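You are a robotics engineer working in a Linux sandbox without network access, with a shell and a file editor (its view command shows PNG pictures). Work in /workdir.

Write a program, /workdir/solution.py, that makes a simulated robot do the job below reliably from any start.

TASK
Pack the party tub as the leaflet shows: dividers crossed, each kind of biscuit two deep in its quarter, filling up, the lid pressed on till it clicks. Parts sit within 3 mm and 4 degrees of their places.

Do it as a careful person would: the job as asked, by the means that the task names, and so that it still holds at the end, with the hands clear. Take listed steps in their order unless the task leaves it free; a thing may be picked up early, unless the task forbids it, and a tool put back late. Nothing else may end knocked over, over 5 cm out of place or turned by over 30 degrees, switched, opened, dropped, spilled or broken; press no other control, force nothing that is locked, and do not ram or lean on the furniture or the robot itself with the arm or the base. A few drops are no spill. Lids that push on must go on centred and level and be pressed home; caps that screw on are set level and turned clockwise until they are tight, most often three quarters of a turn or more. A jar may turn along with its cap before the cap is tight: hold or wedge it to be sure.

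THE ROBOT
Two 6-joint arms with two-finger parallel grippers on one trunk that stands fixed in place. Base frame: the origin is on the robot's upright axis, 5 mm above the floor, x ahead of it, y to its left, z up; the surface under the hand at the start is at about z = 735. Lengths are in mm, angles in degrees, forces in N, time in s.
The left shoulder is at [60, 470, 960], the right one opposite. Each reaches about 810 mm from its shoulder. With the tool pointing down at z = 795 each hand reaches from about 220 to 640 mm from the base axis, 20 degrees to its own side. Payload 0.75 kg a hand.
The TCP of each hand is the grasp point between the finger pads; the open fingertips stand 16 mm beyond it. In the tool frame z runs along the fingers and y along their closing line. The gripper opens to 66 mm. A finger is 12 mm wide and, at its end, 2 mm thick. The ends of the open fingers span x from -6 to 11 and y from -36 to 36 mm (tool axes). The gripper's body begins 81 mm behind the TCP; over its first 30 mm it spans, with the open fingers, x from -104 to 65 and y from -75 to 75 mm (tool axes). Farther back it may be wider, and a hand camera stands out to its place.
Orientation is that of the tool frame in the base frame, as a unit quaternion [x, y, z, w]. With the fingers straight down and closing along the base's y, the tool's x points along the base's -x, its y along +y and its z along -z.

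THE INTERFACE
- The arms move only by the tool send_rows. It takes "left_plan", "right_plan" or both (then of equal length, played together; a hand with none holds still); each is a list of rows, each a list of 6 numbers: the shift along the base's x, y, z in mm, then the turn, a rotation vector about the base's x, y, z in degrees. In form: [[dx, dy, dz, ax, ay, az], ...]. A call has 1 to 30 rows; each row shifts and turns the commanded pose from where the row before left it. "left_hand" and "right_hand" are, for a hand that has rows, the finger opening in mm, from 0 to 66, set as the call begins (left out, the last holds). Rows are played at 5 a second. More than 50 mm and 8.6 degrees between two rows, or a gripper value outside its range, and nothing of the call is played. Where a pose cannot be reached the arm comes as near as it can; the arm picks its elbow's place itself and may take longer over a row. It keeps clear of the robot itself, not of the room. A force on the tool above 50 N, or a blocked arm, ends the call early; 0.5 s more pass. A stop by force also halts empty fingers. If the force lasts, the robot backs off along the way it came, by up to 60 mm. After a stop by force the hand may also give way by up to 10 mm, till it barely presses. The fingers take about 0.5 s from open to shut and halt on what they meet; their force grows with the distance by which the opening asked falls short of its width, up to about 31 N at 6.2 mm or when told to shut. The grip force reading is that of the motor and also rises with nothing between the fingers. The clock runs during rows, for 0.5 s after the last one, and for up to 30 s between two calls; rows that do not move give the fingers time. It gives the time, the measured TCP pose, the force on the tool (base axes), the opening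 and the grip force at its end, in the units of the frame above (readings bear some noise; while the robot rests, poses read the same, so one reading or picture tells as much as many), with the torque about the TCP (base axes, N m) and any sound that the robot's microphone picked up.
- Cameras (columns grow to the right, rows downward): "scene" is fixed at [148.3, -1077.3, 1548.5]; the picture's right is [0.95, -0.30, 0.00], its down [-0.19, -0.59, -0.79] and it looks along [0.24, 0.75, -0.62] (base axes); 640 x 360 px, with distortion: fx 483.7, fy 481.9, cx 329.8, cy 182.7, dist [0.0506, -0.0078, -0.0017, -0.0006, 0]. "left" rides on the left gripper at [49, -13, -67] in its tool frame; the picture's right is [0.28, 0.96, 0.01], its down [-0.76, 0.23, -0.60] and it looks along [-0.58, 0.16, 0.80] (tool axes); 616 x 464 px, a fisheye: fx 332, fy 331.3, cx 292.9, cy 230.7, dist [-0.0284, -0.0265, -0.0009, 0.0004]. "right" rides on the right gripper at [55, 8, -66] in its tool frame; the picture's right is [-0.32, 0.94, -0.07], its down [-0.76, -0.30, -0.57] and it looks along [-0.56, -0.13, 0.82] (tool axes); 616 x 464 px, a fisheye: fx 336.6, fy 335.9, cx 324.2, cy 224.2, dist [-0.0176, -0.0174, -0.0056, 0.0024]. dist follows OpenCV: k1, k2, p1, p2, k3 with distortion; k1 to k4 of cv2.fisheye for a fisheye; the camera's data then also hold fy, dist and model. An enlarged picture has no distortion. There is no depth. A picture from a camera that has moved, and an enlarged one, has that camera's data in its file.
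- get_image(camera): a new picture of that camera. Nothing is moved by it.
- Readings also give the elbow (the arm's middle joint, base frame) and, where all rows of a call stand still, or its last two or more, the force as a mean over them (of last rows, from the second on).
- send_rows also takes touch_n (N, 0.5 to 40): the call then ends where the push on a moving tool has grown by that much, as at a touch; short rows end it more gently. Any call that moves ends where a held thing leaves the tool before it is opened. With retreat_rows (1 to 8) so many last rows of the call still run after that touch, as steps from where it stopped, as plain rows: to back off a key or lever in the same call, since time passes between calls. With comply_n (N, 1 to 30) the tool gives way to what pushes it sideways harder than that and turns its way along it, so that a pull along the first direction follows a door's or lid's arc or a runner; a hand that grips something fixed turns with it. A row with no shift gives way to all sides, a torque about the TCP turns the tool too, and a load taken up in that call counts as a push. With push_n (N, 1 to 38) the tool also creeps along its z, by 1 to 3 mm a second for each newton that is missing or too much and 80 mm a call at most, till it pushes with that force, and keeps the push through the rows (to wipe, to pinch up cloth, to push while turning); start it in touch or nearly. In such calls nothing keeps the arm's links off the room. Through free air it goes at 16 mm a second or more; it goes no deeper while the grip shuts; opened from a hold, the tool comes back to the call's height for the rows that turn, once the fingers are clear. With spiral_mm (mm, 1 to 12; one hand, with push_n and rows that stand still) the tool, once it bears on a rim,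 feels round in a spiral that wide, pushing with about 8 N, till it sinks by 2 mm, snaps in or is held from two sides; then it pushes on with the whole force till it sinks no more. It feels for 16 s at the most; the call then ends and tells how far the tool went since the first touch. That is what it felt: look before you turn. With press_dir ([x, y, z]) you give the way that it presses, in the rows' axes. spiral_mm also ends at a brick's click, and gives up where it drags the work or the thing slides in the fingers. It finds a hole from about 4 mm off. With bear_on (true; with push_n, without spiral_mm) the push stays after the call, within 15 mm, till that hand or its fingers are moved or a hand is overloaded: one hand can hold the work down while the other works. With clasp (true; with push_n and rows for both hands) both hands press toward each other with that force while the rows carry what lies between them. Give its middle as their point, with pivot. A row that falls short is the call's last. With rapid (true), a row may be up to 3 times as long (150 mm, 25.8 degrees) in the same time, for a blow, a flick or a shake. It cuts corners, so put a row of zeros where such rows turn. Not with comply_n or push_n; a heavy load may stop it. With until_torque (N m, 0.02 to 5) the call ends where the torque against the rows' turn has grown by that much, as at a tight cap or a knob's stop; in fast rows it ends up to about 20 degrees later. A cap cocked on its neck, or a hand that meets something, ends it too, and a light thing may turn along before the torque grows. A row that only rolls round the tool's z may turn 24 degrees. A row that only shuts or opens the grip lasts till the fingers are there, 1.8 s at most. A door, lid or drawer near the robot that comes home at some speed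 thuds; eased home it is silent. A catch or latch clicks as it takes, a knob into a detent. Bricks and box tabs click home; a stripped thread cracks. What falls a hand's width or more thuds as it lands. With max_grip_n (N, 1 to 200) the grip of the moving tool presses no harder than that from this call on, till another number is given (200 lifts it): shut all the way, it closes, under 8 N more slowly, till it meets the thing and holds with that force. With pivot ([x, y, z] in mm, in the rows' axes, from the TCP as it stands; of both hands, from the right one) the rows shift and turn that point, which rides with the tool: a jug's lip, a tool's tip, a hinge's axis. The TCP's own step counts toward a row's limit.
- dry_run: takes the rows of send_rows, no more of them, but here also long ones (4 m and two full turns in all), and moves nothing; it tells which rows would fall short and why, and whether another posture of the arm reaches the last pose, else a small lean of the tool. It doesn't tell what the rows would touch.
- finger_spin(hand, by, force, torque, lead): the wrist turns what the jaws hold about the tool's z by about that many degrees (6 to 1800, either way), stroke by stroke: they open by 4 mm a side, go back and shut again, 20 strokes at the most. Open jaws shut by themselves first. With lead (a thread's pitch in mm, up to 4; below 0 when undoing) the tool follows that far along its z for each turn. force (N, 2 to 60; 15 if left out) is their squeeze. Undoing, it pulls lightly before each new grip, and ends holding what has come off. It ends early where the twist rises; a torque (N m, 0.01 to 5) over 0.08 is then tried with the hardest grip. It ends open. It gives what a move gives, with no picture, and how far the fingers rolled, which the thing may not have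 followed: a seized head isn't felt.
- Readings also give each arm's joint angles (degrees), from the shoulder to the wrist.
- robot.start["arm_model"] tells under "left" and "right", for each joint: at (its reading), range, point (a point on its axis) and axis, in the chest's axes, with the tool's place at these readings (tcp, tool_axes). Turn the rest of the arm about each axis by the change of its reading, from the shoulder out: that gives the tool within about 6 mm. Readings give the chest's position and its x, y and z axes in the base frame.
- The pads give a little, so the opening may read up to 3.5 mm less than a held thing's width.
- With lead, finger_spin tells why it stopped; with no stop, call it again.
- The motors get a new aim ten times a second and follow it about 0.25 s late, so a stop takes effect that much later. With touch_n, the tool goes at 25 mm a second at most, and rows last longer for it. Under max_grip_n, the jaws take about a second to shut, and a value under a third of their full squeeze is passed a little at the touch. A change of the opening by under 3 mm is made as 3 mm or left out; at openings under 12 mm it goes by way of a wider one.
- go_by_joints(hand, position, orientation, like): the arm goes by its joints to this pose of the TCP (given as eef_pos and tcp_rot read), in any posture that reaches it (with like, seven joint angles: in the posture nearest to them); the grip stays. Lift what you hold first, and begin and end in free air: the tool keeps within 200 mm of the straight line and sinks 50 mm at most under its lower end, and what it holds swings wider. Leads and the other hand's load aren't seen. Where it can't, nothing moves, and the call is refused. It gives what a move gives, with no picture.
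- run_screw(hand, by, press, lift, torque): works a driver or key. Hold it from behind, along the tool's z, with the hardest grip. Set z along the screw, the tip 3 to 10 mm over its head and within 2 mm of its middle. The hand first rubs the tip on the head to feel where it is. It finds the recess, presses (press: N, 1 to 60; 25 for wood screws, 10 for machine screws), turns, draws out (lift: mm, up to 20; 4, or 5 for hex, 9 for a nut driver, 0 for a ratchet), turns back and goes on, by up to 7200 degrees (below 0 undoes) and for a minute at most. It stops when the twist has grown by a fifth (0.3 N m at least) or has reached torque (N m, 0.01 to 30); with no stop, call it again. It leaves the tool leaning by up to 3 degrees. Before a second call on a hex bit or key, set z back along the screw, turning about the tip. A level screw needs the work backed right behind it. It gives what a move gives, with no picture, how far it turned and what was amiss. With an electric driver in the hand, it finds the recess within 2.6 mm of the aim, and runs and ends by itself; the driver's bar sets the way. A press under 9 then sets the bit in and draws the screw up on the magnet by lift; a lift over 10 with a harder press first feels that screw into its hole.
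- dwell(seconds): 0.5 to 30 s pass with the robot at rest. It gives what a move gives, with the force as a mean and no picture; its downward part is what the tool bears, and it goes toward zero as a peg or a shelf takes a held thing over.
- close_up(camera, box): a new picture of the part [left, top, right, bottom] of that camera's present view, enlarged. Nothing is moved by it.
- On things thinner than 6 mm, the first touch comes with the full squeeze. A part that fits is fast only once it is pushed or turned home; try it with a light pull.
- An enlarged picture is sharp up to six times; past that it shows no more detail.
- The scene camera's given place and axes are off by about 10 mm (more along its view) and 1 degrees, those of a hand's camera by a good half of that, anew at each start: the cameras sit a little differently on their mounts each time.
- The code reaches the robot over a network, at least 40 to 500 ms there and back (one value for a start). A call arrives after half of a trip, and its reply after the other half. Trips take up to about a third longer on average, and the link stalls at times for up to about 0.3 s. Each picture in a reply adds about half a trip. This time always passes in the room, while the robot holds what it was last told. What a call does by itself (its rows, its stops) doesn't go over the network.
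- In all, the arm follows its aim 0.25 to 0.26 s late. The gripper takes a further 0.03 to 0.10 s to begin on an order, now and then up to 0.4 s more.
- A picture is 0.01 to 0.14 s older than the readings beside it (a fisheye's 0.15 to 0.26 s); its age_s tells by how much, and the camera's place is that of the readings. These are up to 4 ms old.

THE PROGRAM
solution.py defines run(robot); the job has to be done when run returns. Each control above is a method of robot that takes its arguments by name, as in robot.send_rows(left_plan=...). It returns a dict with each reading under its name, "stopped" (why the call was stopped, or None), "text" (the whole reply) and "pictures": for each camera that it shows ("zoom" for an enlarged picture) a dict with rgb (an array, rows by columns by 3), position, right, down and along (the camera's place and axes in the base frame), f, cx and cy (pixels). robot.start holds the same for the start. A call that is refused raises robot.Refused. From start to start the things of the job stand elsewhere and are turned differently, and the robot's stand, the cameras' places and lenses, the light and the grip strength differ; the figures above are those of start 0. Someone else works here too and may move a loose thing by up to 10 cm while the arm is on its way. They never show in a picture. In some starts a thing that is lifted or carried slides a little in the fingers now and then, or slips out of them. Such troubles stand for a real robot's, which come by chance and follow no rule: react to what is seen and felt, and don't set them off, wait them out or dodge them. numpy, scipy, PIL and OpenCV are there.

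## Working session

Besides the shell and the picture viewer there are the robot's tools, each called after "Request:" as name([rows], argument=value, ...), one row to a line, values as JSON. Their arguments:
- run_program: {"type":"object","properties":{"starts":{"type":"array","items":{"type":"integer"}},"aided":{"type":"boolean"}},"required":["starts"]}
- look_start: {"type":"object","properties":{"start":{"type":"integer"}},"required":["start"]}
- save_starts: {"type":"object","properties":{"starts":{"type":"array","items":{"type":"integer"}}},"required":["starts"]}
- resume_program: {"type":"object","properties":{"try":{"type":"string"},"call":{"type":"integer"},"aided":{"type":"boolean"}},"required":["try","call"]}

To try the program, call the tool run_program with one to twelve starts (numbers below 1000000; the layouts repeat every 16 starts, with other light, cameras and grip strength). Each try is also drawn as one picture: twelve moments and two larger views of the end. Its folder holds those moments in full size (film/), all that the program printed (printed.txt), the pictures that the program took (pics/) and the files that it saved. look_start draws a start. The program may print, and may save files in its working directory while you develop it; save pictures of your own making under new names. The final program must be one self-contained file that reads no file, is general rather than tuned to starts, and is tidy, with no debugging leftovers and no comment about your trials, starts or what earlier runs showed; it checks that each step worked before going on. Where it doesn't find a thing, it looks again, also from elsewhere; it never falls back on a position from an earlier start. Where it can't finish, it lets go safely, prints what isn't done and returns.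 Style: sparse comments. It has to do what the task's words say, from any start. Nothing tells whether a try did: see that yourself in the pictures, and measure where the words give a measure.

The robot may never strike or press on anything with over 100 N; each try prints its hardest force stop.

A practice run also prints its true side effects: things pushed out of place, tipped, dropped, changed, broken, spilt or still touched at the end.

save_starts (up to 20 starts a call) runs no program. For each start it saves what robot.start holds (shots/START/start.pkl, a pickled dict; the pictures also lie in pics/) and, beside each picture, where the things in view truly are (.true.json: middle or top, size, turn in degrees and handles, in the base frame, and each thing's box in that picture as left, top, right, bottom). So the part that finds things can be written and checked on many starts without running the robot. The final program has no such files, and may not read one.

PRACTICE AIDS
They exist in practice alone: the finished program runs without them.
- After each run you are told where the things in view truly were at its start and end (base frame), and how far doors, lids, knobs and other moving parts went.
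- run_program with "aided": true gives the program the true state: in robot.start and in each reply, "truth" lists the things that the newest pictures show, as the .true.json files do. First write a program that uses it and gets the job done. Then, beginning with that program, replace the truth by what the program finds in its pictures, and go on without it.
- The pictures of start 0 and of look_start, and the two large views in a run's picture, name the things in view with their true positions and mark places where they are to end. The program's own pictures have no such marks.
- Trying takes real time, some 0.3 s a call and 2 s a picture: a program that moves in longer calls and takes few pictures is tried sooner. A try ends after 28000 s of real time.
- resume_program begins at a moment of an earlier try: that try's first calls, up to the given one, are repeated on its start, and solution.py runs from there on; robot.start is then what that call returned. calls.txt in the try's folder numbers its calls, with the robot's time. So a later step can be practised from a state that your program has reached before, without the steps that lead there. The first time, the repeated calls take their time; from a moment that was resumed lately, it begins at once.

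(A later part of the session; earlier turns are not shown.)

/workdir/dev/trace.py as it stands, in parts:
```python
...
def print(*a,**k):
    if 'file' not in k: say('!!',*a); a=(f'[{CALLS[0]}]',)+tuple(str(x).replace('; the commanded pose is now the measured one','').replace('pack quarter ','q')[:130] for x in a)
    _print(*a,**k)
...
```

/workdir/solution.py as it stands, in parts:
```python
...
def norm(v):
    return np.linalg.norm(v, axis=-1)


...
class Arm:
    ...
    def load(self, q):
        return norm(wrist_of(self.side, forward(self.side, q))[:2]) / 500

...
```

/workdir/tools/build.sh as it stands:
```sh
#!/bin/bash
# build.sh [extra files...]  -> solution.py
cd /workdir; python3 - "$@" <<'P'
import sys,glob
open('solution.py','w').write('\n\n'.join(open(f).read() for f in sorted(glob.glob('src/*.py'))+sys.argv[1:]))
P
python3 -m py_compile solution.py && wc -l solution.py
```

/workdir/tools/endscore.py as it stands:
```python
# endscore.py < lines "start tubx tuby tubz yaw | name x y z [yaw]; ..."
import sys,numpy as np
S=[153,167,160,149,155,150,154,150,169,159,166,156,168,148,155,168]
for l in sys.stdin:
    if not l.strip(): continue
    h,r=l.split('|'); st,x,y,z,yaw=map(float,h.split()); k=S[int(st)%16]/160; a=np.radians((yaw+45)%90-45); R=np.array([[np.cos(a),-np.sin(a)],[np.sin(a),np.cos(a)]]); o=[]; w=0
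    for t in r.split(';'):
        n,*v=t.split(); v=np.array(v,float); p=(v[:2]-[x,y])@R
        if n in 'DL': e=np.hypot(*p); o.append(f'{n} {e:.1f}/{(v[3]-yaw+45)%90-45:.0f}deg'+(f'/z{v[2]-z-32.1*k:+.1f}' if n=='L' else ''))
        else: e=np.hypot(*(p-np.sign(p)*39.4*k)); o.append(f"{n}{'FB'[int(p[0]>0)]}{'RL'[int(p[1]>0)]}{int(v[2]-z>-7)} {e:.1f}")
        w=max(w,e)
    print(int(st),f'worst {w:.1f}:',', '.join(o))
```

Request:
run_program(starts=[150,151,152,153,154,155,156,157,158,159,160,161], aided=false)

```text
start 150: the program ran to its end; ended at 855 s after 489 calls; force stops 0; side effects: none; picture: runs/057_start150/film.png
truly, at the start (base frame, mm): party tub middle [327.0, -246.0, 772.0], turned -103.0 degrees; tub divider middle [329.0, -576.0, 773.0], turned 175.0 degrees; tub divider middle [314.0, -642.0, 773.0], turned 176.0 degrees; chocolate biscuit middle [385.0, -40.0, 759.0], turned 8.0 degrees; chocolate biscuit middle [453.0, 95.0, 759.0], turned 71.0 degrees; pandan biscuit middle [350.0, 49.0, 759.0], turned 5.0 degrees; pandan biscuit middle [337.0, -5.0, 759.0], turned 95.0 degrees; strawberry biscuit middle [439.0, 16.0, 759.0], turned -44.0 degrees; strawberry biscuit middle [360.0, -95.0, 759.0], turned -62.0 degrees; butter biscuit middle [309.0, -81.0, 759.0], turned 61.0 degrees; butter biscuit middle [385.0, 108.0, 759.0], turned 94.0 degrees; tub lid middle [354.0, -449.0, 772.0], turned -92.0 degrees; biscuit tray middle [378.0, 11.0, 754.0], turned -108.0 degrees; lower bearing block middle [553.0, 123.0, 758.0], turned -103.0 degrees; lower bearing block middle [535.0, 175.0, 758.0], turned -96.0 degrees; middle bearing block middle [615.0, 88.0, 768.0], turned -107.0 degrees
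truly, at the end (base frame, mm):

start 151: the program ran to its end; ended at 1072 s after 643 calls; force stops 0; side effects: none; picture: runs/057_start151/film.png
truly, at the start (base frame, mm): party tub middle [374.0, -251.0, 769.0], turned -99.0 degrees; tub divider middle [292.0, -584.0, 770.0], turned 180.0 degrees; tub divider middle [302.0, -614.0, 770.0], turned 172.0 degrees; pandan biscuit middle [314.0, 183.0, 756.0], turned -94.0 degrees; pandan biscuit middle [366.0, 27.0, 756.0], turned 0.0 degrees; chocolate biscuit middle [302.0, -22.0, 756.0], turned 72.0 degrees; chocolate biscuit middle [304.0, 127.0, 756.0], turned 37.0 degrees; strawberry biscuit middle [302.0, 37.0, 756.0], turned 152.0 degrees; strawberry biscuit middle [379.0, -41.0, 756.0], turned -111.0 degrees; butter biscuit middle [363.0, 202.0, 756.0], turned 7.0 degrees; butter biscuit middle [388.0, 87.0, 756.0], turned 157.0 degrees; tub lid middle [292.0, -463.0, 769.0], turned -161.0 degrees; biscuit tray middle [335.0, 72.0, 752.0], turned -90.0 degrees; lower bearing block middle [484.0, 176.0, 756.0], turned -102.0 degrees; lower bearing block middle [410.0, 283.0, 756.0], turned -80.0 degrees; middle bearing block middle [543.0, 129.0, 768.0], turned -116.0 degrees
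truly, at the end (base frame, mm): party tub middle [374.0, -252.0, 769.0], turned -99.0 degrees; tub divider middle [374.0, -252.0, 767.0], turned -99.0 degrees; tub divider middle [374.0, -252.0, 767.0], turned 171.0 degrees; pandan biscuit middle [415.0, -222.0, 768.0], turned 47.0 degrees; pandan biscuit middle [416.0, -223.0, 756.0], turned 75.0 degrees; chocolate biscuit middle [404.0, -294.0, 768.0], turned -102.0 degrees; strawberry biscuit middle [334.0, -283.0, 766.0], turned 77.0 degrees; butter biscuit middle [344.0, -209.0, 768.0], turned 56.0 degrees; butter biscuit middle [345.0, -210.0, 756.0], turned 127.0 degrees; tub lid middle [374.0, -252.0, 799.0], turned -99.0 degrees; lid board middle [292.0, -521.0, 756.0], turned -90.0 degrees; handwheel roller middle [451.0, 652.0, 785.0], turned -93.0 degrees; lower bearing block middle [410.0, 283.0, 756.0], turned -80.0 degrees; roller rest middle [498.0, 665.0, 767.0], turned -93.0 degrees; middle bearing block middle [538.0, 289.0, 768.0], turned -59.0 degrees; upper bearing block middle [552.0, 233.0, 767.0], turned -51.0 degrees
pack the biscuits: the strawberry biscuit 4 has moved
pack the biscuits: the pandan biscuit 5 has left the fingers

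start 152: the program ran to its end; ended at 817 s after 486 calls; force stops 0; side effects: none; picture: runs/057_start152/film.png
truly, at the start (base frame, mm): party tub middle [472.0, -197.0, 766.0], turned -72.0 degrees; tub divider middle [500.0, -559.0, 767.0], turned 158.0 degrees; tub divider middle [494.0, -627.0, 767.0], turned -178.0 degrees; pandan biscuit middle [355.0, -45.0, 752.0], turned -145.0 degrees; pandan biscuit middle [404.0, 99.0, 752.0], turned -150.0 degrees; chocolate biscuit middle [329.0, 151.0, 752.0], turned -147.0 degrees; chocolate biscuit middle [415.0, 191.0, 752.0], turned 60.0 degrees; strawberry biscuit middle [339.0, 88.0, 752.0], turned 22.0 degrees; strawberry biscuit middle [335.0, 17.0, 752.0], turned 159.0 degrees; butter biscuit middle [425.0, 45.0, 752.0], turned -148.0 degrees; butter biscuit middle [421.0, -45.0, 752.0], turned 81.0 degrees; tub lid middle [477.0, -420.0, 766.0], turned 97.0 degrees; biscuit tray middle [387.0, 68.0, 746.0], turned -85.0 degrees; lower bearing block middle [515.0, 206.0, 750.0], turned -60.0 degrees; lower bearing block middle [496.0, 262.0, 750.0], turned -95.0 degrees; middle bearing block middle [580.0, 178.0, 762.0], turned -49.0 degrees
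truly, at the end (base frame, mm): party tub middle [472.0, -197.0, 766.0], turned -73.0 degrees; tub divider middle [472.0, -197.0, 763.0], turned -73.0 degrees; tub divider middle [472.0, -197.0, 763.0], turned -163.0 degrees; pandan biscuit middle [499.0, -144.0, 752.0], turned 170.0 degrees; pandan biscuit middle [500.0, -144.0, 764.0], turned 120.0 degrees; chocolate biscuit middle [524.0, -225.0, 764.0], turned 103.0 degrees; strawberry biscuit middle [444.0, -248.0, 764.0], turned -5.0 degrees; strawberry biscuit middle [443.0, -247.0, 752.0], turned -173.0 degrees; butter biscuit middle [421.0, -170.0, 764.0], turned 165.0 degrees; butter biscuit middle [420.0, -169.0, 752.0], turned 50.0 degrees; tub lid middle [472.0, -197.0, 800.0], turned 107.0 degrees; lid board middle [487.0, -480.0, 752.0], turned -85.0 degrees; lower bearing block middle [496.0, 262.0, 750.0], turned -95.0 degrees; lower bearing block middle [515.0, 206.0, 750.0], turned -60.0 degrees; middle bearing block middle [599.0, 245.0, 762.0], turned -119.0 degrees; middle bearing block middle [580.0, 178.0, 762.0], turned -49.0 degrees

start 153: the program ran to its end; ended at 871 s after 523 calls; force stops 0; side effects: none; picture: runs/057_start153/film.png
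truly, at the start (base frame, mm): party tub middle [402.0, -206.0, 764.0], turned -97.0 degrees; tub divider middle [371.0, -567.0, 766.0], turned 152.0 degrees; tub divider middle [324.0, -623.0, 766.0], turned 147.0 degrees; pandan biscuit middle [329.0, 52.0, 751.0], turned 169.0 degrees; pandan biscuit middle [407.0, 26.0, 751.0], turned -172.0 degrees; chocolate biscuit middle [412.0, 161.0, 751.0], turned -118.0 degrees; chocolate biscuit middle [391.0, 99.0, 751.0], turned -76.0 degrees; strawberry biscuit middle [315.0, -16.0, 751.0], turned -77.0 degrees; strawberry biscuit middle [390.0, -29.0, 751.0], turned -101.0 degrees; butter biscuit middle [351.0, 171.0, 751.0], turned -87.0 degrees; butter biscuit middle [338.0, 115.0, 751.0], turned 59.0 degrees; tub lid middle [405.0, -463.0, 765.0], turned -25.0 degrees; biscuit tray middle [364.0, 70.0, 746.0], turned -97.0 degrees; lower bearing block middle [542.0, 215.0, 750.0], turned -114.0 degrees; middle bearing block middle [577.0, 158.0, 761.0], turned -87.0 degrees; lower bearing block middle [519.0, 293.0, 750.0], turned -41.0 degrees
truly, at the end (base frame, mm): party tub middle [400.0, -208.0, 764.0], turned -97.0 degrees; tub divider middle [400.0, -208.0, 762.0], turned -97.0 degrees; tub divider middle [400.0, -207.0, 762.0], turned 173.0 degrees; pandan biscuit middle [444.0, -173.0, 750.0], turned -176.0 degrees; pandan biscuit middle [445.0, -174.0, 762.0], turned 83.0 degrees; chocolate biscuit middle [434.0, -252.0, 763.0], turned 159.0 degrees; chocolate biscuit middle [432.0, -252.0, 751.0], turned 131.0 degrees; strawberry biscuit middle [356.0, -241.0, 751.0], turned -47.0 degrees; strawberry biscuit middle [357.0, -243.0, 763.0], turned -71.0 degrees; butter biscuit middle [366.0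, -164.0, 763.0], turned -83.0 degrees; butter biscuit middle [366.0, -164.0, 751.0], turned 24.0 degrees; tub lid middle [400.0, -208.0, 797.0], turned -7.0 degrees; lid board middle [404.0, -506.0, 751.0], turned -118.0 degrees; handwheel roller middle [515.0, 632.0, 776.0], turned -41.0 degrees; lower bearing block middle [519.0, 293.0, 750.0], turned -41.0 degrees; roller rest middle [532.0, 674.0, 760.0], turned -41.0 degrees

start 154: the program ran to its end; ended at 820 s after 539 calls; force stops 0; side effects: none; picture: runs/057_start154/film.png
truly, at the start (base frame, mm): party tub middle [405.0, -177.0, 767.0], turned -68.0 degrees; tub divider middle [460.0, -527.0, 768.0], turned -173.0 degrees; tub divider middle [467.0, -584.0, 768.0], turned 168.0 degrees; chocolate biscuit middle [280.0, 111.0, 753.0], turned -124.0 degrees; chocolate biscuit middle [374.0, -3.0, 753.0], turned -167.0 degrees; pandan biscuit middle [266.0, 195.0, 753.0], turned -110.0 degrees; pandan biscuit middle [311.0, -30.0, 753.0], turned -75.0 degrees; strawberry biscuit middle [354.0, 109.0, 753.0], turned 92.0 degrees; strawberry biscuit middle [300.0, 41.0, 753.0], turned 76.0 degrees; butter biscuit middle [346.0, 188.0, 753.0], turned -106.0 degrees; butter biscuit middle [365.0, 51.0, 753.0], turned -74.0 degrees; tub lid middle [426.0, -407.0, 767.0], turned -80.0 degrees; biscuit tray middle [318.0, 83.0, 748.0], turned -82.0 degrees; lower bearing block middle [433.0, 232.0, 751.0], turned -122.0 degrees; middle bearing block middle [518.0, 249.0, 763.0], turned -80.0 degrees; middle bearing block middle [507.0, 315.0, 763.0], turned -39.0 degrees
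truly, at the end (base frame, mm): party tub middle [402.0, -179.0, 767.0], turned -68.0 degrees; tub divider middle [402.0, -178.0, 764.0], turned -68.0 degrees; tub divider middle [402.0, -179.0, 764.0], turned -158.0 degrees; chocolate biscuit middle [425.0, -126.0, 765.0], turned -34.0 degrees; chocolate biscuit middle [424.0, -126.0, 753.0], turned -168.0 degrees; pandan biscuit middle [455.0, -200.0, 765.0], turned 30.0 degrees; pandan biscuit middle [453.0, -200.0, 753.0], turned -150.0 degrees; strawberry biscuit middle [380.0, -231.0, 765.0], turned 25.0 degrees; butter biscuit middle [348.0, -156.0, 765.0], turned 123.0 degrees; butter biscuit middle [349.0, -156.0, 753.0], turned 122.0 degrees; tub lid middle [402.0, -179.0, 801.0], turned -68.0 degrees; lid board middle [451.0, -455.0, 753.0], turned -83.0 degrees; lower bearing block middle [434.0, 358.0, 751.0], turned -56.0 degrees; upper bearing block middle [530.0, 378.0, 762.0], turned -117.0 degrees; middle bearing block middle [507.0, 315.0, 763.0], turned -39.0 degrees; lower bearing block middle [433.0, 232.0, 751.0], turned -122.0 degrees

start 155: the program ran to its end; ended at 827 s after 470 calls; force stops 0; side effects: none; picture: runs/057_start155/film.png
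truly, at the start (base frame, mm): party tub middle [352.0, -269.0, 760.0], turned 170.0 degrees; tub divider middle [315.0, -572.0, 762.0], turned 176.0 degrees; tub divider middle [303.0, -637.0, 762.0], turned 175.0 degrees; chocolate biscuit middle [322.0, 148.0, 747.0], turned -97.0 degrees; chocolate biscuit middle [409.0, 38.0, 747.0], turned -176.0 degrees; pandan biscuit middle [422.0, 129.0, 747.0], turned -43.0 degrees; pandan biscuit middle [374.0, -83.0, 747.0], turned 98.0 degrees; strawberry biscuit middle [295.0, -66.0, 747.0], turned -103.0 degrees; strawberry biscuit middle [344.0, 62.0, 747.0], turned 175.0 degrees; butter biscuit middle [327.0, -14.0, 747.0], turned 141.0 degrees; butter biscuit middle [383.0, -9.0, 747.0], turned 35.0 degrees; tub lid middle [326.0, -450.0, 761.0], turned 84.0 degrees; biscuit tray middle [355.0, 31.0, 742.0], turned -102.0 degrees; lid board middle [314.0, -516.0, 747.0], turned -95.0 degrees; lower bearing block middle [537.0, 198.0, 746.0], turned -79.0 degrees; middle bearing block middle [599.0, 92.0, 757.0], turned -109.0 degrees
truly, at the end (base frame, mm): party tub middle [351.0, -270.0, 760.0], turned 170.0 degrees; tub divider middle [352.0, -269.0, 758.0], turned -100.0 degrees; tub divider middle [351.0, -269.0, 758.0], turned 170.0 degrees; chocolate biscuit middle [395.0, -238.0, 759.0], turned -107.0 degrees; chocolate biscuit middle [394.0, -240.0, 747.0], turned -136.0 degrees; pandan biscuit middle [382.0, -314.0, 759.0], turned -128.0 degrees; pandan biscuit middle [382.0, -314.0, 747.0], turned 53.0 degrees; strawberry biscuit middle [307.0, -299.0, 747.0], turned -176.0 degrees; strawberry biscuit middle [307.0, -300.0, 759.0], turned -111.0 degrees; butter biscuit middle [321.0, -224.0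, 747.0], turned 171.0 degrees; butter biscuit middle [320.0, -225.0, 759.0], turned 65.0 degrees; tub lid middle [351.0, -270.0, 792.0], turned 170.0 degrees; lid board middle [314.0, -516.0, 747.0], turned -96.0 degrees; lower bearing block middle [543.0, 252.0, 746.0], turned -72.0 degrees; lower bearing block middle [537.0, 198.0, 746.0], turned -79.0 degrees
pack the biscuits: the strawberry biscuit 8 has moved

start 156: the program ran to its end; ended at 954 s after 560 calls; force stops 0; side effects: none; picture: runs/057_start156/film.png
truly, at the start (base frame, mm): party tub middle [360.0, -156.0, 758.0], turned -89.0 degrees; tub divider middle [311.0, -524.0, 760.0], turned 169.0 degrees; tub divider middle [300.0, -581.0, 760.0], turned 169.0 degrees; chocolate biscuit middle [341.0, 194.0, 744.0], turned 145.0 degrees; chocolate biscuit middle [344.0, 134.0, 744.0], turned 177.0 degrees; pandan biscuit middle [404.0, 207.0, 744.0], turned -132.0 degrees; pandan biscuit middle [422.0, 56.0, 744.0], turned 56.0 degrees; strawberry biscuit middle [338.0, 76.0, 744.0], turned -72.0 degrees; strawberry biscuit middle [330.0, 9.0, 744.0], turned -158.0 degrees; butter biscuit middle [412.0, 120.0, 744.0], turned 60.0 degrees; butter biscuit middle [418.0, -15.0, 744.0], turned -55.0 degrees; tub lid middle [336.0, -399.0, 759.0], turned 87.0 degrees; biscuit tray middle [376.0, 100.0, 738.0], turned -93.0 degrees; lower bearing block middle [504.0, 266.0, 743.0], turned -71.0 degrees; lower bearing block middle [473.0, 314.0, 743.0], turned -60.0 degrees; middle bearing block middle [568.0, 205.0, 754.0], turned -100.0 degrees
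truly, at the end (base frame, mm):

start 157: the program ran to its end; ended at 1234 s after 640 calls; force stops 0; side effects: none; picture: runs/057_start157/film.png
truly, at the start (base frame, mm): party tub middle [443.0, -149.0, 758.0], turned -88.0 degrees; tub divider middle [541.0, -462.0, 760.0], turned 157.0 degrees; tub divider middle [513.0, -490.0, 760.0], turned 156.0 degrees; pandan biscuit middle [468.0, 17.0, 746.0], turned -148.0 degrees; pandan biscuit middle [543.0, 207.0, 746.0], turned -123.0 degrees; chocolate biscuit middle [555.0, 148.0, 746.0], turned -120.0 degrees; chocolate biscuit middle [550.0, 80.0, 746.0], turned 59.0 degrees; strawberry biscuit middle [523.0, 21.0, 746.0], turned 37.0 degrees; strawberry biscuit middle [464.0, 213.0, 746.0], turned -19.0 degrees; butter biscuit middle [473.0, 140.0, 746.0], turned 39.0 degrees; butter biscuit middle [455.0, 89.0, 746.0], turned 64.0 degrees; tub lid middle [531.0, -323.0, 759.0], turned 4.0 degrees; biscuit tray middle [509.0, 111.0, 741.0], turned -96.0 degrees; lid board middle [567.0, -402.0, 746.0], turned -113.0 degrees
truly, at the end (base frame, mm): party tub middle [442.0, -151.0, 758.0], turned -88.0 degrees; tub divider middle [442.0, -151.0, 756.0], turned -88.0 degrees; tub divider middle [442.0, -151.0, 756.0], turned -178.0 degrees; pandan biscuit middle [477.0, -114.0, 746.0], turned 168.0 degrees; pandan biscuit middle [478.0, -114.0, 757.0], turned 163.0 degrees; chocolate biscuit middle [480.0, -186.0, 756.0], turned 168.0 degrees; chocolate biscuit middle [480.0, -185.0, 746.0], turned -15.0 degrees; strawberry biscuit middle [407.0, -187.0, 746.0], turned -23.0 degrees; strawberry biscuit middle [408.0, -187.0, 757.0], turned -92.0 degrees; butter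 biscuit middle [406.0, -114.0, 757.0], turned -19.0 degrees; butter biscuit middle [407.0, -116.0, 746.0], turned 5.0 degrees; tub lid middle [442.0, -151.0, 788.0], turned 2.0 degrees; lid board middle [566.0, -403.0, 746.0], turned -113.0 degrees; lower bearing block middle [574.0, 398.0, 745.0], turned -80.0 degrees; lower bearing block middle [585.0, 321.0, 745.0], turned -87.0 degrees; middle bearing block middle [660.0, 393.0, 757.0], turned -118.0 degrees
pack the biscuits: the chocolate biscuit 9 has moved

start 158: the program ran to its end; ended at 941 s after 536 calls; force stops 0; side effects: none; picture: runs/057_start158/film.png
truly, at the start (base frame, mm): party tub middle [329.0, -77.0, 754.0], turned -90.0 degrees; tub divider middle [349.0, -409.0, 756.0], turned -174.0 degrees; tub divider middle [355.0, -462.0, 756.0], turned -156.0 degrees; chocolate biscuit middle [364.0, 186.0, 741.0], turned -153.0 degrees; chocolate biscuit middle [385.0, 128.0, 741.0], turned 51.0 degrees; pandan biscuit middle [370.0, 242.0, 741.0], turned 24.0 degrees; pandan biscuit middle [315.0, 108.0, 741.0], turned 38.0 degrees; strawberry biscuit middle [289.0, 312.0, 741.0], turned 10.0 degrees; strawberry biscuit middle [301.0, 175.0, 741.0], turned 46.0 degrees; butter biscuit middle [288.0, 235.0, 741.0], turned 57.0 degrees; butter biscuit middle [357.0, 305.0, 741.0], turned -122.0 degrees; tub lid middle [411.0, -289.0, 755.0], turned -74.0 degrees; biscuit tray middle [325.0, 214.0, 737.0], turned -82.0 degrees; lower bearing block middle [447.0, 326.0, 741.0], turned -91.0 degrees; middle bearing block middle [523.0, 330.0, 754.0], turned -83.0 degrees; lid board middle [342.0, -341.0, 741.0], turned -84.0 degrees
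truly, at the end (base frame, mm): party tub middle [328.0, -77.0, 754.0], turned -89.0 degrees; tub divider middle [329.0, -77.0, 752.0], turned -89.0 degrees; tub divider middle [328.0, -77.0, 752.0], turned -179.0 degrees; chocolate biscuit middle [367.0, -38.0, 740.0], turned -17.0 degrees; chocolate biscuit middle [365.0, -39.0, 751.0], turned 157.0 degrees; pandan biscuit middle [366.0, -114.0, 753.0], turned -22.0 degrees; pandan biscuit middle [367.0, -115.0, 741.0], turned 67.0 degrees; strawberry biscuit middle [291.0, -115.0, 753.0], turned -33.0 degrees; strawberry biscuit middle [292.0, -115.0, 741.0], turned 34.0 degrees; butter biscuit middle [292.0, -40.0, 741.0], turned 11.0 degrees; butter biscuit middle [290.0, -39.0, 753.0], turned 178.0 degrees; tub lid middle [328.0, -77.0, 786.0], turned 1.0 degrees; lid board middle [342.0, -342.0, 741.0], turned -84.0 degrees; lower bearing block middle [459.0, 443.0, 741.0], turned -27.0 degrees; middle bearing block middle [507.0, 401.0, 754.0], turned -78.0 degrees; lower bearing block middle [447.0, 326.0, 741.0], turned -91.0 degrees
pack the biscuits: the strawberry biscuit 8 has moved

start 159: the program ran to its end; ended at 845 s after 466 calls; force stops 0; side effects: none; picture: runs/057_start159/film.png
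truly, at the start (base frame, mm): party tub middle [439.0, -220.0, 759.0], turned -98.0 degrees; tub divider middle [407.0, -584.0, 761.0], turned 176.0 degrees; tub divider middle [396.0, -625.0, 761.0], turned 172.0 degrees; chocolate biscuit middle [345.0, 28.0, 745.0], turned -92.0 degrees; chocolate biscuit middle [308.0, 98.0, 745.0], turned -51.0 degrees; pandan biscuit middle [388.0, 65.0, 745.0], turned -82.0 degrees; pandan biscuit middle [360.0, 135.0, 745.0], turned -164.0 degrees; strawberry biscuit middle [415.0, 2.0, 745.0], turned -84.0 degrees; strawberry biscuit middle [290.0, 162.0, 745.0], turned 84.0 degrees; butter biscuit middle [359.0, -46.0, 745.0], turned -37.0 degrees; butter biscuit middle [366.0, 205.0, 745.0], turned 0.0 degrees; tub lid middle [417.0, -448.0, 760.0], turned 107.0 degrees; biscuit tray middle [353.0, 81.0, 739.0], turned -73.0 degrees; lower bearing block middle [476.0, 230.0, 743.0], turned -56.0 degrees; middle bearing block middle [529.0, 190.0, 754.0], turned -27.0 degrees; lower bearing block middle [409.0, 321.0, 743.0], turned -94.0 degrees
truly, at the end (base frame, mm): party tub middle [437.0, -221.0, 759.0], turned -99.0 degrees; tub divider middle [438.0, -221.0, 756.0], turned -98.0 degrees; tub divider middle [438.0, -221.0, 756.0], turned 171.0 degrees; chocolate biscuit middle [484.0, -187.0, 745.0], turned 148.0 degrees; chocolate biscuit middle [484.0, -187.0, 757.0], turned -127.0 degrees; pandan biscuit middle [471.0, -268.0, 745.0], turned -142.0 degrees; pandan biscuit middle [472.0, -268.0, 757.0], turned 115.0 degrees; strawberry biscuit middle [389.0, -256.0, 745.0], turned -9.0 degrees; strawberry biscuit middle [391.0, -256.0, 757.0], turned 3.0 degrees; butter biscuit middle [403.0, -174.0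, 745.0], turned -22.0 degrees; butter biscuit middle [403.0, -174.0, 757.0], turned -36.0 degrees; tub lid middle [437.0, -221.0, 793.0], turned 171.0 degrees; lid board middle [412.0, -511.0, 745.0], turned -94.0 degrees; handwheel roller middle [370.0, 666.0, 769.0], turned -28.0 degrees; lower bearing block middle [409.0, 321.0, 743.0], turned -94.0 degrees; middle bearing block middle [483.0, 303.0, 754.0], turned -136.0 degrees

start 160: the program ran to its end; ended at 926 s after 564 calls; force stops 0; side effects: none; picture: runs/057_start160/film.png
truly, at the start (base frame, mm): party tub middle [383.0, -60.0, 757.0], turned -98.0 degrees; tub divider middle [326.0, -404.0, 759.0], turned -174.0 degrees; tub divider middle [347.0, -438.0, 759.0], turned -175.0 degrees; pandan biscuit middle [371.0, 67.0, 744.0], turned 18.0 degrees; pandan biscuit middle [302.0, 269.0, 744.0], turned -10.0 degrees; chocolate biscuit middle [391.0, 127.0, 744.0], turned 37.0 degrees; chocolate biscuit middle [326.0, 204.0, 744.0], turned -118.0 degrees; strawberry biscuit middle [306.0, 137.0, 744.0], turned 66.0 degrees; strawberry biscuit middle [378.0, 229.0, 744.0], turned 40.0 degrees; butter biscuit middle [385.0, 293.0, 744.0], turned 77.0 degrees; butter biscuit middle [313.0, 83.0, 744.0], turned -99.0 degrees; tub lid middle [305.0, -270.0, 758.0], turned -165.0 degrees; biscuit tray middle [346.0, 184.0, 739.0], turned -87.0 degrees; lower bearing block middle [356.0, 378.0, 743.0], turned -107.0 degrees; middle bearing block middle [486.0, 348.0, 754.0], turned -96.0 degrees; lower bearing block middle [441.0, 391.0, 743.0], turned -52.0 degrees
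truly, at the end (base frame, mm): party tub middle [383.0, -60.0, 757.0], turned -98.0 degrees; tub divider middle [383.0, -60.0, 755.0], turned -98.0 degrees; tub divider middle [383.0, -60.0, 755.0], turned 172.0 degrees; pandan biscuit middle [425.0, -28.0, 756.0], turned -87.0 degrees; chocolate biscuit middle [416.0, -101.0, 744.0], turned 115.0 degrees; chocolate biscuit middle [415.0, -101.0, 756.0], turned -70.0 degrees; strawberry biscuit middle [341.0, -91.0, 744.0], turned 35.0 degrees; strawberry biscuit middle [341.0, -91.0, 756.0], turned 102.0 degrees; butter biscuit middle [352.0, -17.0, 756.0], turned 32.0 degrees; butter biscuit middle [350.0, -18.0, 744.0], turned -145.0 degrees; tub lid middle [383.0, -60.0, 788.0], turned -98.0 degrees; lower bearing block middle [356.0, 378.0, 743.0], turned -107.0 degrees; lid board middle [319.0, -338.0, 744.0], turned -84.0 degrees; lower bearing block middle [441.0, 391.0, 743.0], turned -52.0 degrees; middle bearing block middle [484.0, 471.0, 754.0], turned -62.0 degrees; middle bearing block middle [486.0, 348.0, 754.0], turned -96.0 degrees

start 161: the program ran to its end; ended at 793 s after 441 calls; force stops 0; side effects: none; picture: runs/057_start161/film.png
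truly, at the start (base frame, mm): party tub middle [401.0, -345.0, 760.0], turned -95.0 degrees; tub divider middle [297.0, -692.0, 761.0], turned 157.0 degrees; tub divider middle [296.0, -741.0, 761.0], turned 157.0 degrees; pandan biscuit middle [369.0, 54.0, 745.0], turned -62.0 degrees; pandan biscuit middle [418.0, -16.0, 745.0], turned 78.0 degrees; chocolate biscuit middle [352.0, -188.0, 745.0], turned -126.0 degrees; chocolate biscuit middle [436.0, -118.0, 745.0], turned 88.0 degrees; strawberry biscuit middle [368.0, -119.0, 745.0], turned 99.0 degrees; strawberry biscuit middle [437.0, 56.0, 745.0], turned 148.0 degrees; butter biscuit middle [348.0, -25.0, 745.0], turned -80.0 degrees; butter biscuit middle [437.0, -181.0, 745.0], turned 164.0 degrees; tub lid middle [319.0, -558.0, 760.0], turned 2.0 degrees; biscuit tray middle [394.0, -69.0, 740.0], turned -90.0 degrees; lower bearing block middle [542.0, 63.0, 745.0], turned -49.0 degrees; lid board middle [326.0, -624.0, 746.0], turned -113.0 degrees; lower bearing block middle [561.0, 150.0, 745.0], turned -45.0 degrees
truly, at the end (base frame, mm):
```

```bash
cd /workdir; python3 tools/endscore.py <<'E'
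151 374 -252 769 -99 | D 374 -252 767 -99; D 374 -252 767 171; p 415 -222 768; p 416 -223 756; c 404 -294 768; s 334 -283 766; b 344 -209 768; b 345 -210 756; L 374 -252 799 -99
152 472 -197 766 -73 | D 472 -197 763 -73; D 472 -197 763 -163; p 499 -144 752; p 500 -144 764; c 524 -225 764; s 444 -248 764; s 443 -247 752; b 421 -170 764; b 420 -169 752; L 472 -197 800 107
153 400 -208 764 -97 | D 400 -208 762 -97; D 400 -207 762 173; p 444 -173 750; p 445 -174 762; c 434 -252 763; c 432 -252 751; s 356 -241 751; s 357 -243 763; b 366 -164 763; b 366 -164 751; L 400 -208 797 -7
154 402 -179 767 -68 | D 402 -178 764 -68; D 402 -179 764 -158; c 425 -126 765; c 424 -126 753; p 455 -200 765; p 453 -200 753; s 380 -231 765; b 348 -156 765; b 349 -156 753; L 402 -179 801 -68
155 351 -270 760 170 | D 352 -269 758 -100; D 351 -269 758 170; c 395 -238 759; c 394 -240 747; p 382 -314 759; p 382 -314 747; s 307 -299 747; s 307 -300 759; b 321 -224 747; b 320 -225 759; L 351 -270 792 170
157 442 -151 758 -88 | D 442 -151 756 -88; D 442 -151 756 -178; p 477 -114 746; p 478 -114 757; c 480 -186 756; c 480 -185 746; s 407 -187 746; s 408 -187 757; b 406 -114 757; b 407 -116 746; L 442 -151 788 2
158 328 -77 754 -89 | D 329 -77 752 -89; D 328 -77 752 -179; c 367 -38 740; c 365 -39 751; p 366 -114 753; p 367 -115 741; s 291 -115 753; s 292 -115 741; b 292 -40 741; b 290 -39 753; L 328 -77 786 1
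159 437 -221 759 -99 | D 438 -221 756 -98; D 438 -221 756 171; c 484 -187 745; c 484 -187 757; p 471 -268 745; p 472 -268 757; s 389 -256 745; s 391 -256 757; b 403 -174 745; b 403 -174 757; L 437 -221 793 171
160 383 -60 757 -98 | D 383 -60 755 -98; D 383 -60 755 172; p 425 -28 756; c 416 -101 744; c 415 -101 756; s 341 -91 744; s 341 -91 756; b 352 -17 756; b 350 -18 744; L 383 -60 788 -98
E
ls runs/057_start150 runs/057_start150/film; tail -8 runs/057_start150/calls.txt | cut -c1-250; ls runs/057_start150/pics | tail -5
```

```text
151 worst 2.3: D 0.0/0deg, D 0.0/0deg, pBL1 1.4, pBL0 1.7, cBR1 0.8, sFR1 2.3, bFL1 1.0, bFL0 1.7, L 0.0/0deg/z-0.1
152 worst 2.4: D 0.0/0deg, D 0.0/0deg, pBL0 1.2, pBL1 1.1, cBR1 0.4, sFR1 1.0, sFR0 2.4, bFL1 1.2, bFL0 0.4, L 0.0/0deg/z+0.1
153 worst 2.1: D 0.0/0deg, D 1.0/0deg, pBL0 1.0, pBL1 1.4, cBR1 0.4, cBR0 2.1, sFR0 1.2, sFR1 1.1, bFL1 0.4, bFL0 0.4, L 0.0/0deg/z+1.1
154 worst 2.7: D 1.0/0deg, D 0.0/0deg, cBL1 0.5, cBL0 0.6, pBR1 1.6, pBR0 2.7, sFR1 1.3, bFL1 0.9, bFL0 0.5, L 0.0/0deg/z+0.7
155 worst 2.2: D 1.4/0deg, D 1.0/0deg, cBL1 1.0, cBL0 1.9, pBR1 0.5, pBR0 0.5, sFR0 2.2, sFR1 1.3, bFL0 1.9, bFL1 0.5, L 0.0/0deg/z+0.7
157 worst 2.7: D 0.0/0deg, D 0.0/0deg, pBL0 0.7, pBL1 1.1, cBR1 0.3, cBR0 1.2, sFR0 1.7, sFR1 2.0, bFL1 2.5, bFL0 2.7, L 0.0/0deg/z+0.3
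158 worst 2.9: D 1.0/0deg, D 0.0/0deg, cBL0 1.5, cBL1 1.0, pBR1 1.0, pBR0 0.5, sFR1 1.0, sFR0 1.7, bFL0 2.9, bFL1 1.0, L 0.0/0deg/z+0.9
159 worst 1.5: D 1.0/1deg, D 1.0/0deg, cBL0 0.5, cBL1 0.5, pBR0 0.5, pBR1 0.7, sFR0 0.9, sFR1 1.5, bFL0 0.5, bFL1 0.5, L 0.0/0deg/z+0.3
160 worst 1.8: D 0.0/0deg, D 0.0/0deg, pBL1 0.6, cBR0 1.8, cBR1 1.6, sFR0 1.2, sFR1 1.2, bFL1 1.2, bFL0 1.1, L 0.0/0deg/z+0.3
runs/057_start150:
calls.txt
film
film.png
pics
printed.txt
solution.py

runs/057_start150/film:
00_0s.png
01_44s.png
02_75s.png
03_111s.png
04_158s.png
05_199s.png
06_277s.png
07_349s.png
08_483s.png
09_664s.png
10_738s.png
11_855s.png
482 835.6 s send_rows
483 838.4 s send_rows
484 841.1 s send_rows
485 843.9 s send_rows
486 846.7 s send_rows
487 849.5 s send_rows
488 852.3 s send_rows
489 855.3 s send_rows
517_right.png
519_right.json
519_right.png
526_right.json
526_right.png
```

View /workdir/runs/057_start150/film.png

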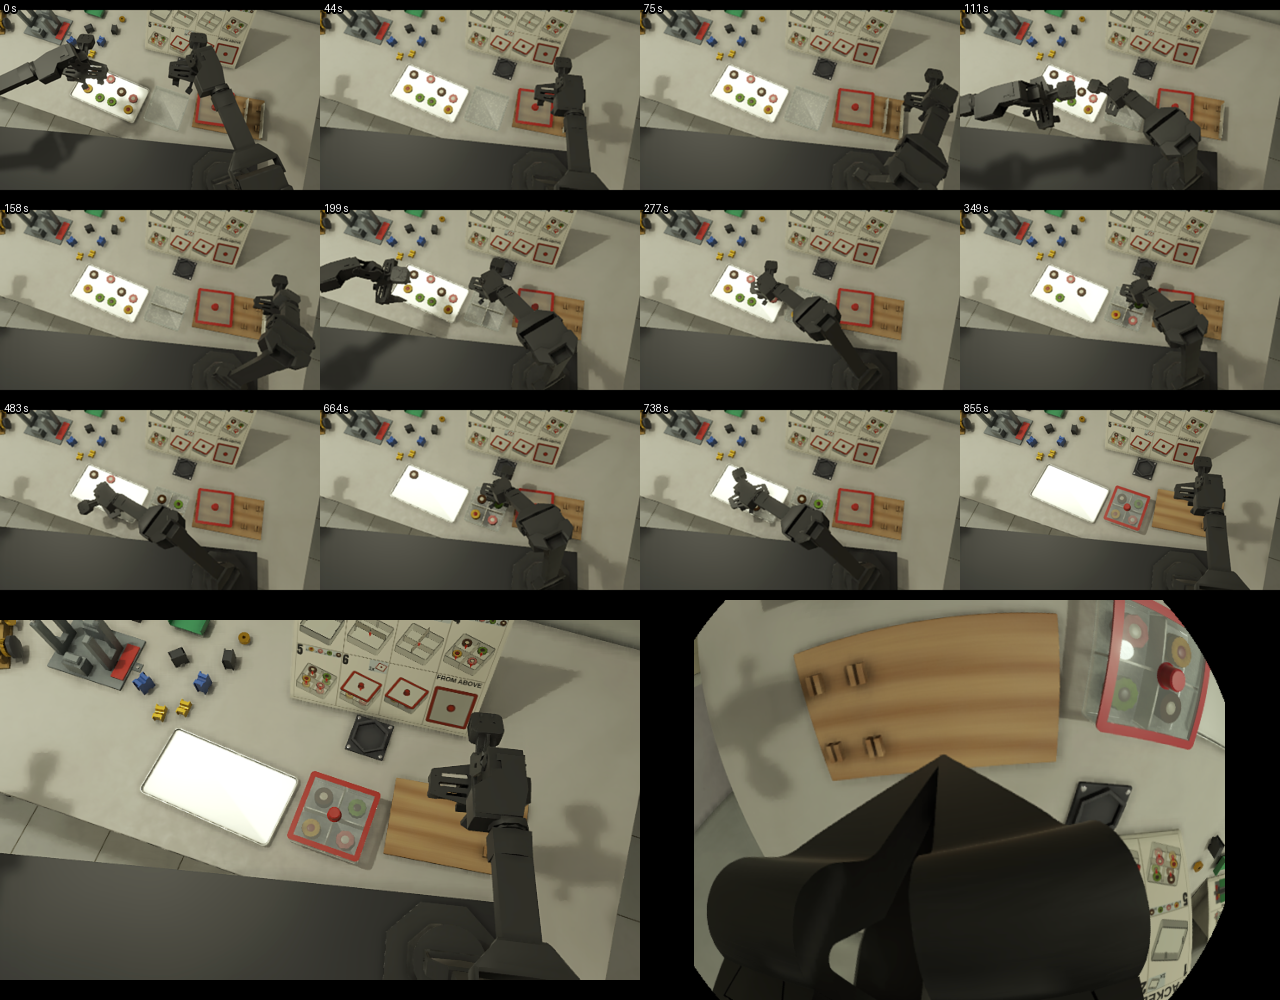

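```bash
cd /workdir && cp solution.py final_057.py && cat > dev/endlook.py <<'E'
"""Look-only: views the finished tub from several sides and prints each part's error from the practice truth."""
import numpy as np
def run(robot):
    seen={}; r=robot.start
    def note(r):
        for t in r.get('truth') or []:
            if any(w in t['name'] for w in ('tub','biscuit')) and 'tray' not in t['name']: seen[(t['name'],tuple(t['middle']),str(t.get('turn')))]=t
    note(r); note(robot.get_image(camera='scene')); note(robot.get_image(camera='right'))
    r=robot.send_rows(left_plan=[[0]*6],right_plan=[[0]*6],left_hand=66,right_hand=66)
    tub=next(t for t in seen.values() if t['name']=='party tub'); c=np.array(tub['middle'])
    for side,s in (('left',1),('right',-1)):
        home=p=np.array(r[side+'_eef_pos'])
        for goal in (c+[20,s*130,190],c+[-70,s*130,190],home):
            goal=np.maximum(goal,[270,-999,0]); n=int(np.linalg.norm(goal-p)/30)+1
            robot.send_rows(**{side+'_plan':[list((goal-p)/n)+[0,0,0]]*n}); p=goal
            note(robot.get_image(camera=side))
    key=[k for k in tub if k.startswith('turn')][0]
    k=max(tub['size'])/160; a=np.radians((tub[key]+45)%90-45); R=np.array([[np.cos(a),-np.sin(a)],[np.sin(a),np.cos(a)]]); out=[]
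    for t in sorted(seen.values(),key=lambda t:(t['name'],t['middle'][2])):
        v=np.array(t['middle'])-c; p=v[:2]@R
        if 'biscuit' in t['name']: out.append(f"{t['name'][0]}{'FB'[int(p[0]>0)]}{'RL'[int(p[1]>0)]} {np.hypot(*(p-np.sign(p)*39.4*k)):.1f} z{v[2]:.0f} {t['size']}")
        else: out.append(f"{t['name'][4:]} {np.hypot(*p):.1f} {(t[key]-tub[key]+45)%90-45:.0f}deg z{v[2]:.0f}")
    print(f'k {k:.3f};','; '.join(out))
E
cp dev/endlook.py solution.py; for s in 150 151 156 158 161; do echo $s $(tail -1 runs/057_start$s/calls.txt); done; python3 -c "
import json,glob; print(json.load(open(glob.glob('shots/0/pics/*scene*.true.json')[0]))[:1] if 1 else 0)" 2>&1 | cut -c1-400
```

```text
150 489 855.3 s send_rows
151 643 1071.8 s send_rows
156 560 953.4 s send_rows
158 536 941.2 s send_rows
161 441 793.0 s send_rows
Traceback (most recent call last):
  File "<string>", line 2, in <module>
    import json,glob; print(json.load(open(glob.glob('shots/0/pics/*scene*.true.json')[0]))[:1] if 1 else 0)
                            ~~~~~~~~~~~~~~~~~~~~~~~~~~~~~~~~~~~~~~~~~~~~~~~~~~~~~~~~~~~~~~~^^^^
KeyError: slice(None, 1, None)
```

Request:
resume_program(try="057_start150", call=489, aided=true)

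```text
start 150: the program crashed; ended at 858 s after 3 calls; force stops 0; side effects: none; picture: runs/058_start150/film.png
truly, at the start (base frame, mm): party tub middle [327.0, -246.0, 772.0], turned -103.0 degrees; tub divider middle [329.0, -576.0, 773.0], turned 175.0 degrees; tub divider middle [314.0, -642.0, 773.0], turned 176.0 degrees; chocolate biscuit middle [385.0, -40.0, 759.0], turned 8.0 degrees; chocolate biscuit middle [453.0, 95.0, 759.0], turned 71.0 degrees; pandan biscuit middle [350.0, 49.0, 759.0], turned 5.0 degrees; pandan biscuit middle [337.0, -5.0, 759.0], turned 95.0 degrees; strawberry biscuit middle [439.0, 16.0, 759.0], turned -44.0 degrees; strawberry biscuit middle [360.0, -95.0, 759.0], turned -62.0 degrees; butter biscuit middle [309.0, -81.0, 759.0], turned 61.0 degrees; butter biscuit middle [385.0, 108.0, 759.0], turned 94.0 degrees; tub lid middle [354.0, -449.0, 772.0], turned -92.0 degrees; biscuit tray middle [378.0, 11.0, 754.0], turned -108.0 degrees; lower bearing block middle [553.0, 123.0, 758.0], turned -103.0 degrees; lower bearing block middle [535.0, 175.0, 758.0], turned -96.0 degrees; middle bearing block middle [615.0, 88.0, 768.0], turned -107.0 degrees
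truly, at the end (base frame, mm): 
Traceback (most recent call last):
  File "solution.py", line 10, in run
    tub=next(t for t in seen.values() if t['name']=='party tub'); c=np.array(tub['middle'])
StopIteration
```

Request:
resume_program(try="057_start158", call=536, aided=true)

```text
start 158: the program crashed; ended at 941 s after 0 calls; force stops 0; side effects: none; picture: runs/059_start158/film.png
truly, at the start (base frame, mm): party tub middle [329.0, -77.0, 754.0], turned -90.0 degrees; tub divider middle [349.0, -409.0, 756.0], turned -174.0 degrees; tub divider middle [355.0, -462.0, 756.0], turned -156.0 degrees; chocolate biscuit middle [364.0, 186.0, 741.0], turned -153.0 degrees; chocolate biscuit middle [385.0, 128.0, 741.0], turned 51.0 degrees; pandan biscuit middle [370.0, 242.0, 741.0], turned 24.0 degrees; pandan biscuit middle [315.0, 108.0, 741.0], turned 38.0 degrees; strawberry biscuit middle [289.0, 312.0, 741.0], turned 10.0 degrees; strawberry biscuit middle [301.0, 175.0, 741.0], turned 46.0 degrees; butter biscuit middle [288.0, 235.0, 741.0], turned 57.0 degrees; butter biscuit middle [357.0, 305.0, 741.0], turned -122.0 degrees; tub lid middle [411.0, -289.0, 755.0], turned -74.0 degrees; biscuit tray middle [325.0, 214.0, 737.0], turned -82.0 degrees; lower bearing block middle [447.0, 326.0, 741.0], turned -91.0 degrees; middle bearing block middle [523.0, 330.0, 754.0], turned -83.0 degrees; lid board middle [342.0, -341.0, 741.0], turned -84.0 degrees
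truly, at the end (base frame, mm): party tub middle [328.0, -77.0, 754.0], turned -89.0 degrees; tub divider middle [329.0, -77.0, 752.0], turned -89.0 degrees; tub divider middle [328.0, -77.0, 752.0], turned -179.0 degrees; chocolate biscuit middle [367.0, -38.0, 740.0], turned -17.0 degrees; chocolate biscuit middle [365.0, -39.0, 751.0], turned 157.0 degrees; pandan biscuit middle [366.0, -114.0, 753.0], turned -22.0 degrees; pandan biscuit middle [367.0, -115.0, 741.0], turned 67.0 degrees; strawberry biscuit middle [291.0, -115.0, 753.0], turned -33.0 degrees; strawberry biscuit middle [292.0, -115.0, 741.0], turned 34.0 degrees; butter biscuit middle [292.0, -40.0, 741.0], turned 11.0 degrees; butter biscuit middle [290.0, -39.0, 753.0], turned 178.0 degrees; tub lid middle [328.0, -77.0, 786.0], turned 1.0 degrees; lid board middle [342.0, -342.0, 741.0], turned -84.0 degrees; lower bearing block middle [459.0, 443.0, 741.0], turned -27.0 degrees; middle bearing block middle [507.0, 401.0, 754.0], turned -78.0 degrees; lower bearing block middle [447.0, 326.0, 741.0], turned -91.0 degrees
Traceback (most recent call last):
  File "solution.py", line 8, in run
    note(r); note(robot.get_image(camera='scene')); note(robot.get_image(camera='right'))
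    ~~~~^^^
  File "solution.py", line 7, in note
    if any(w in t['name'] for w in ('tub','biscuit')) and 'tray' not in t['name']: seen[(t['name'],tuple(t['middle']),str(t.get('turn')))]=t
                                                                                                         ~^^^^^^^^^^
KeyError: 'middle'
```

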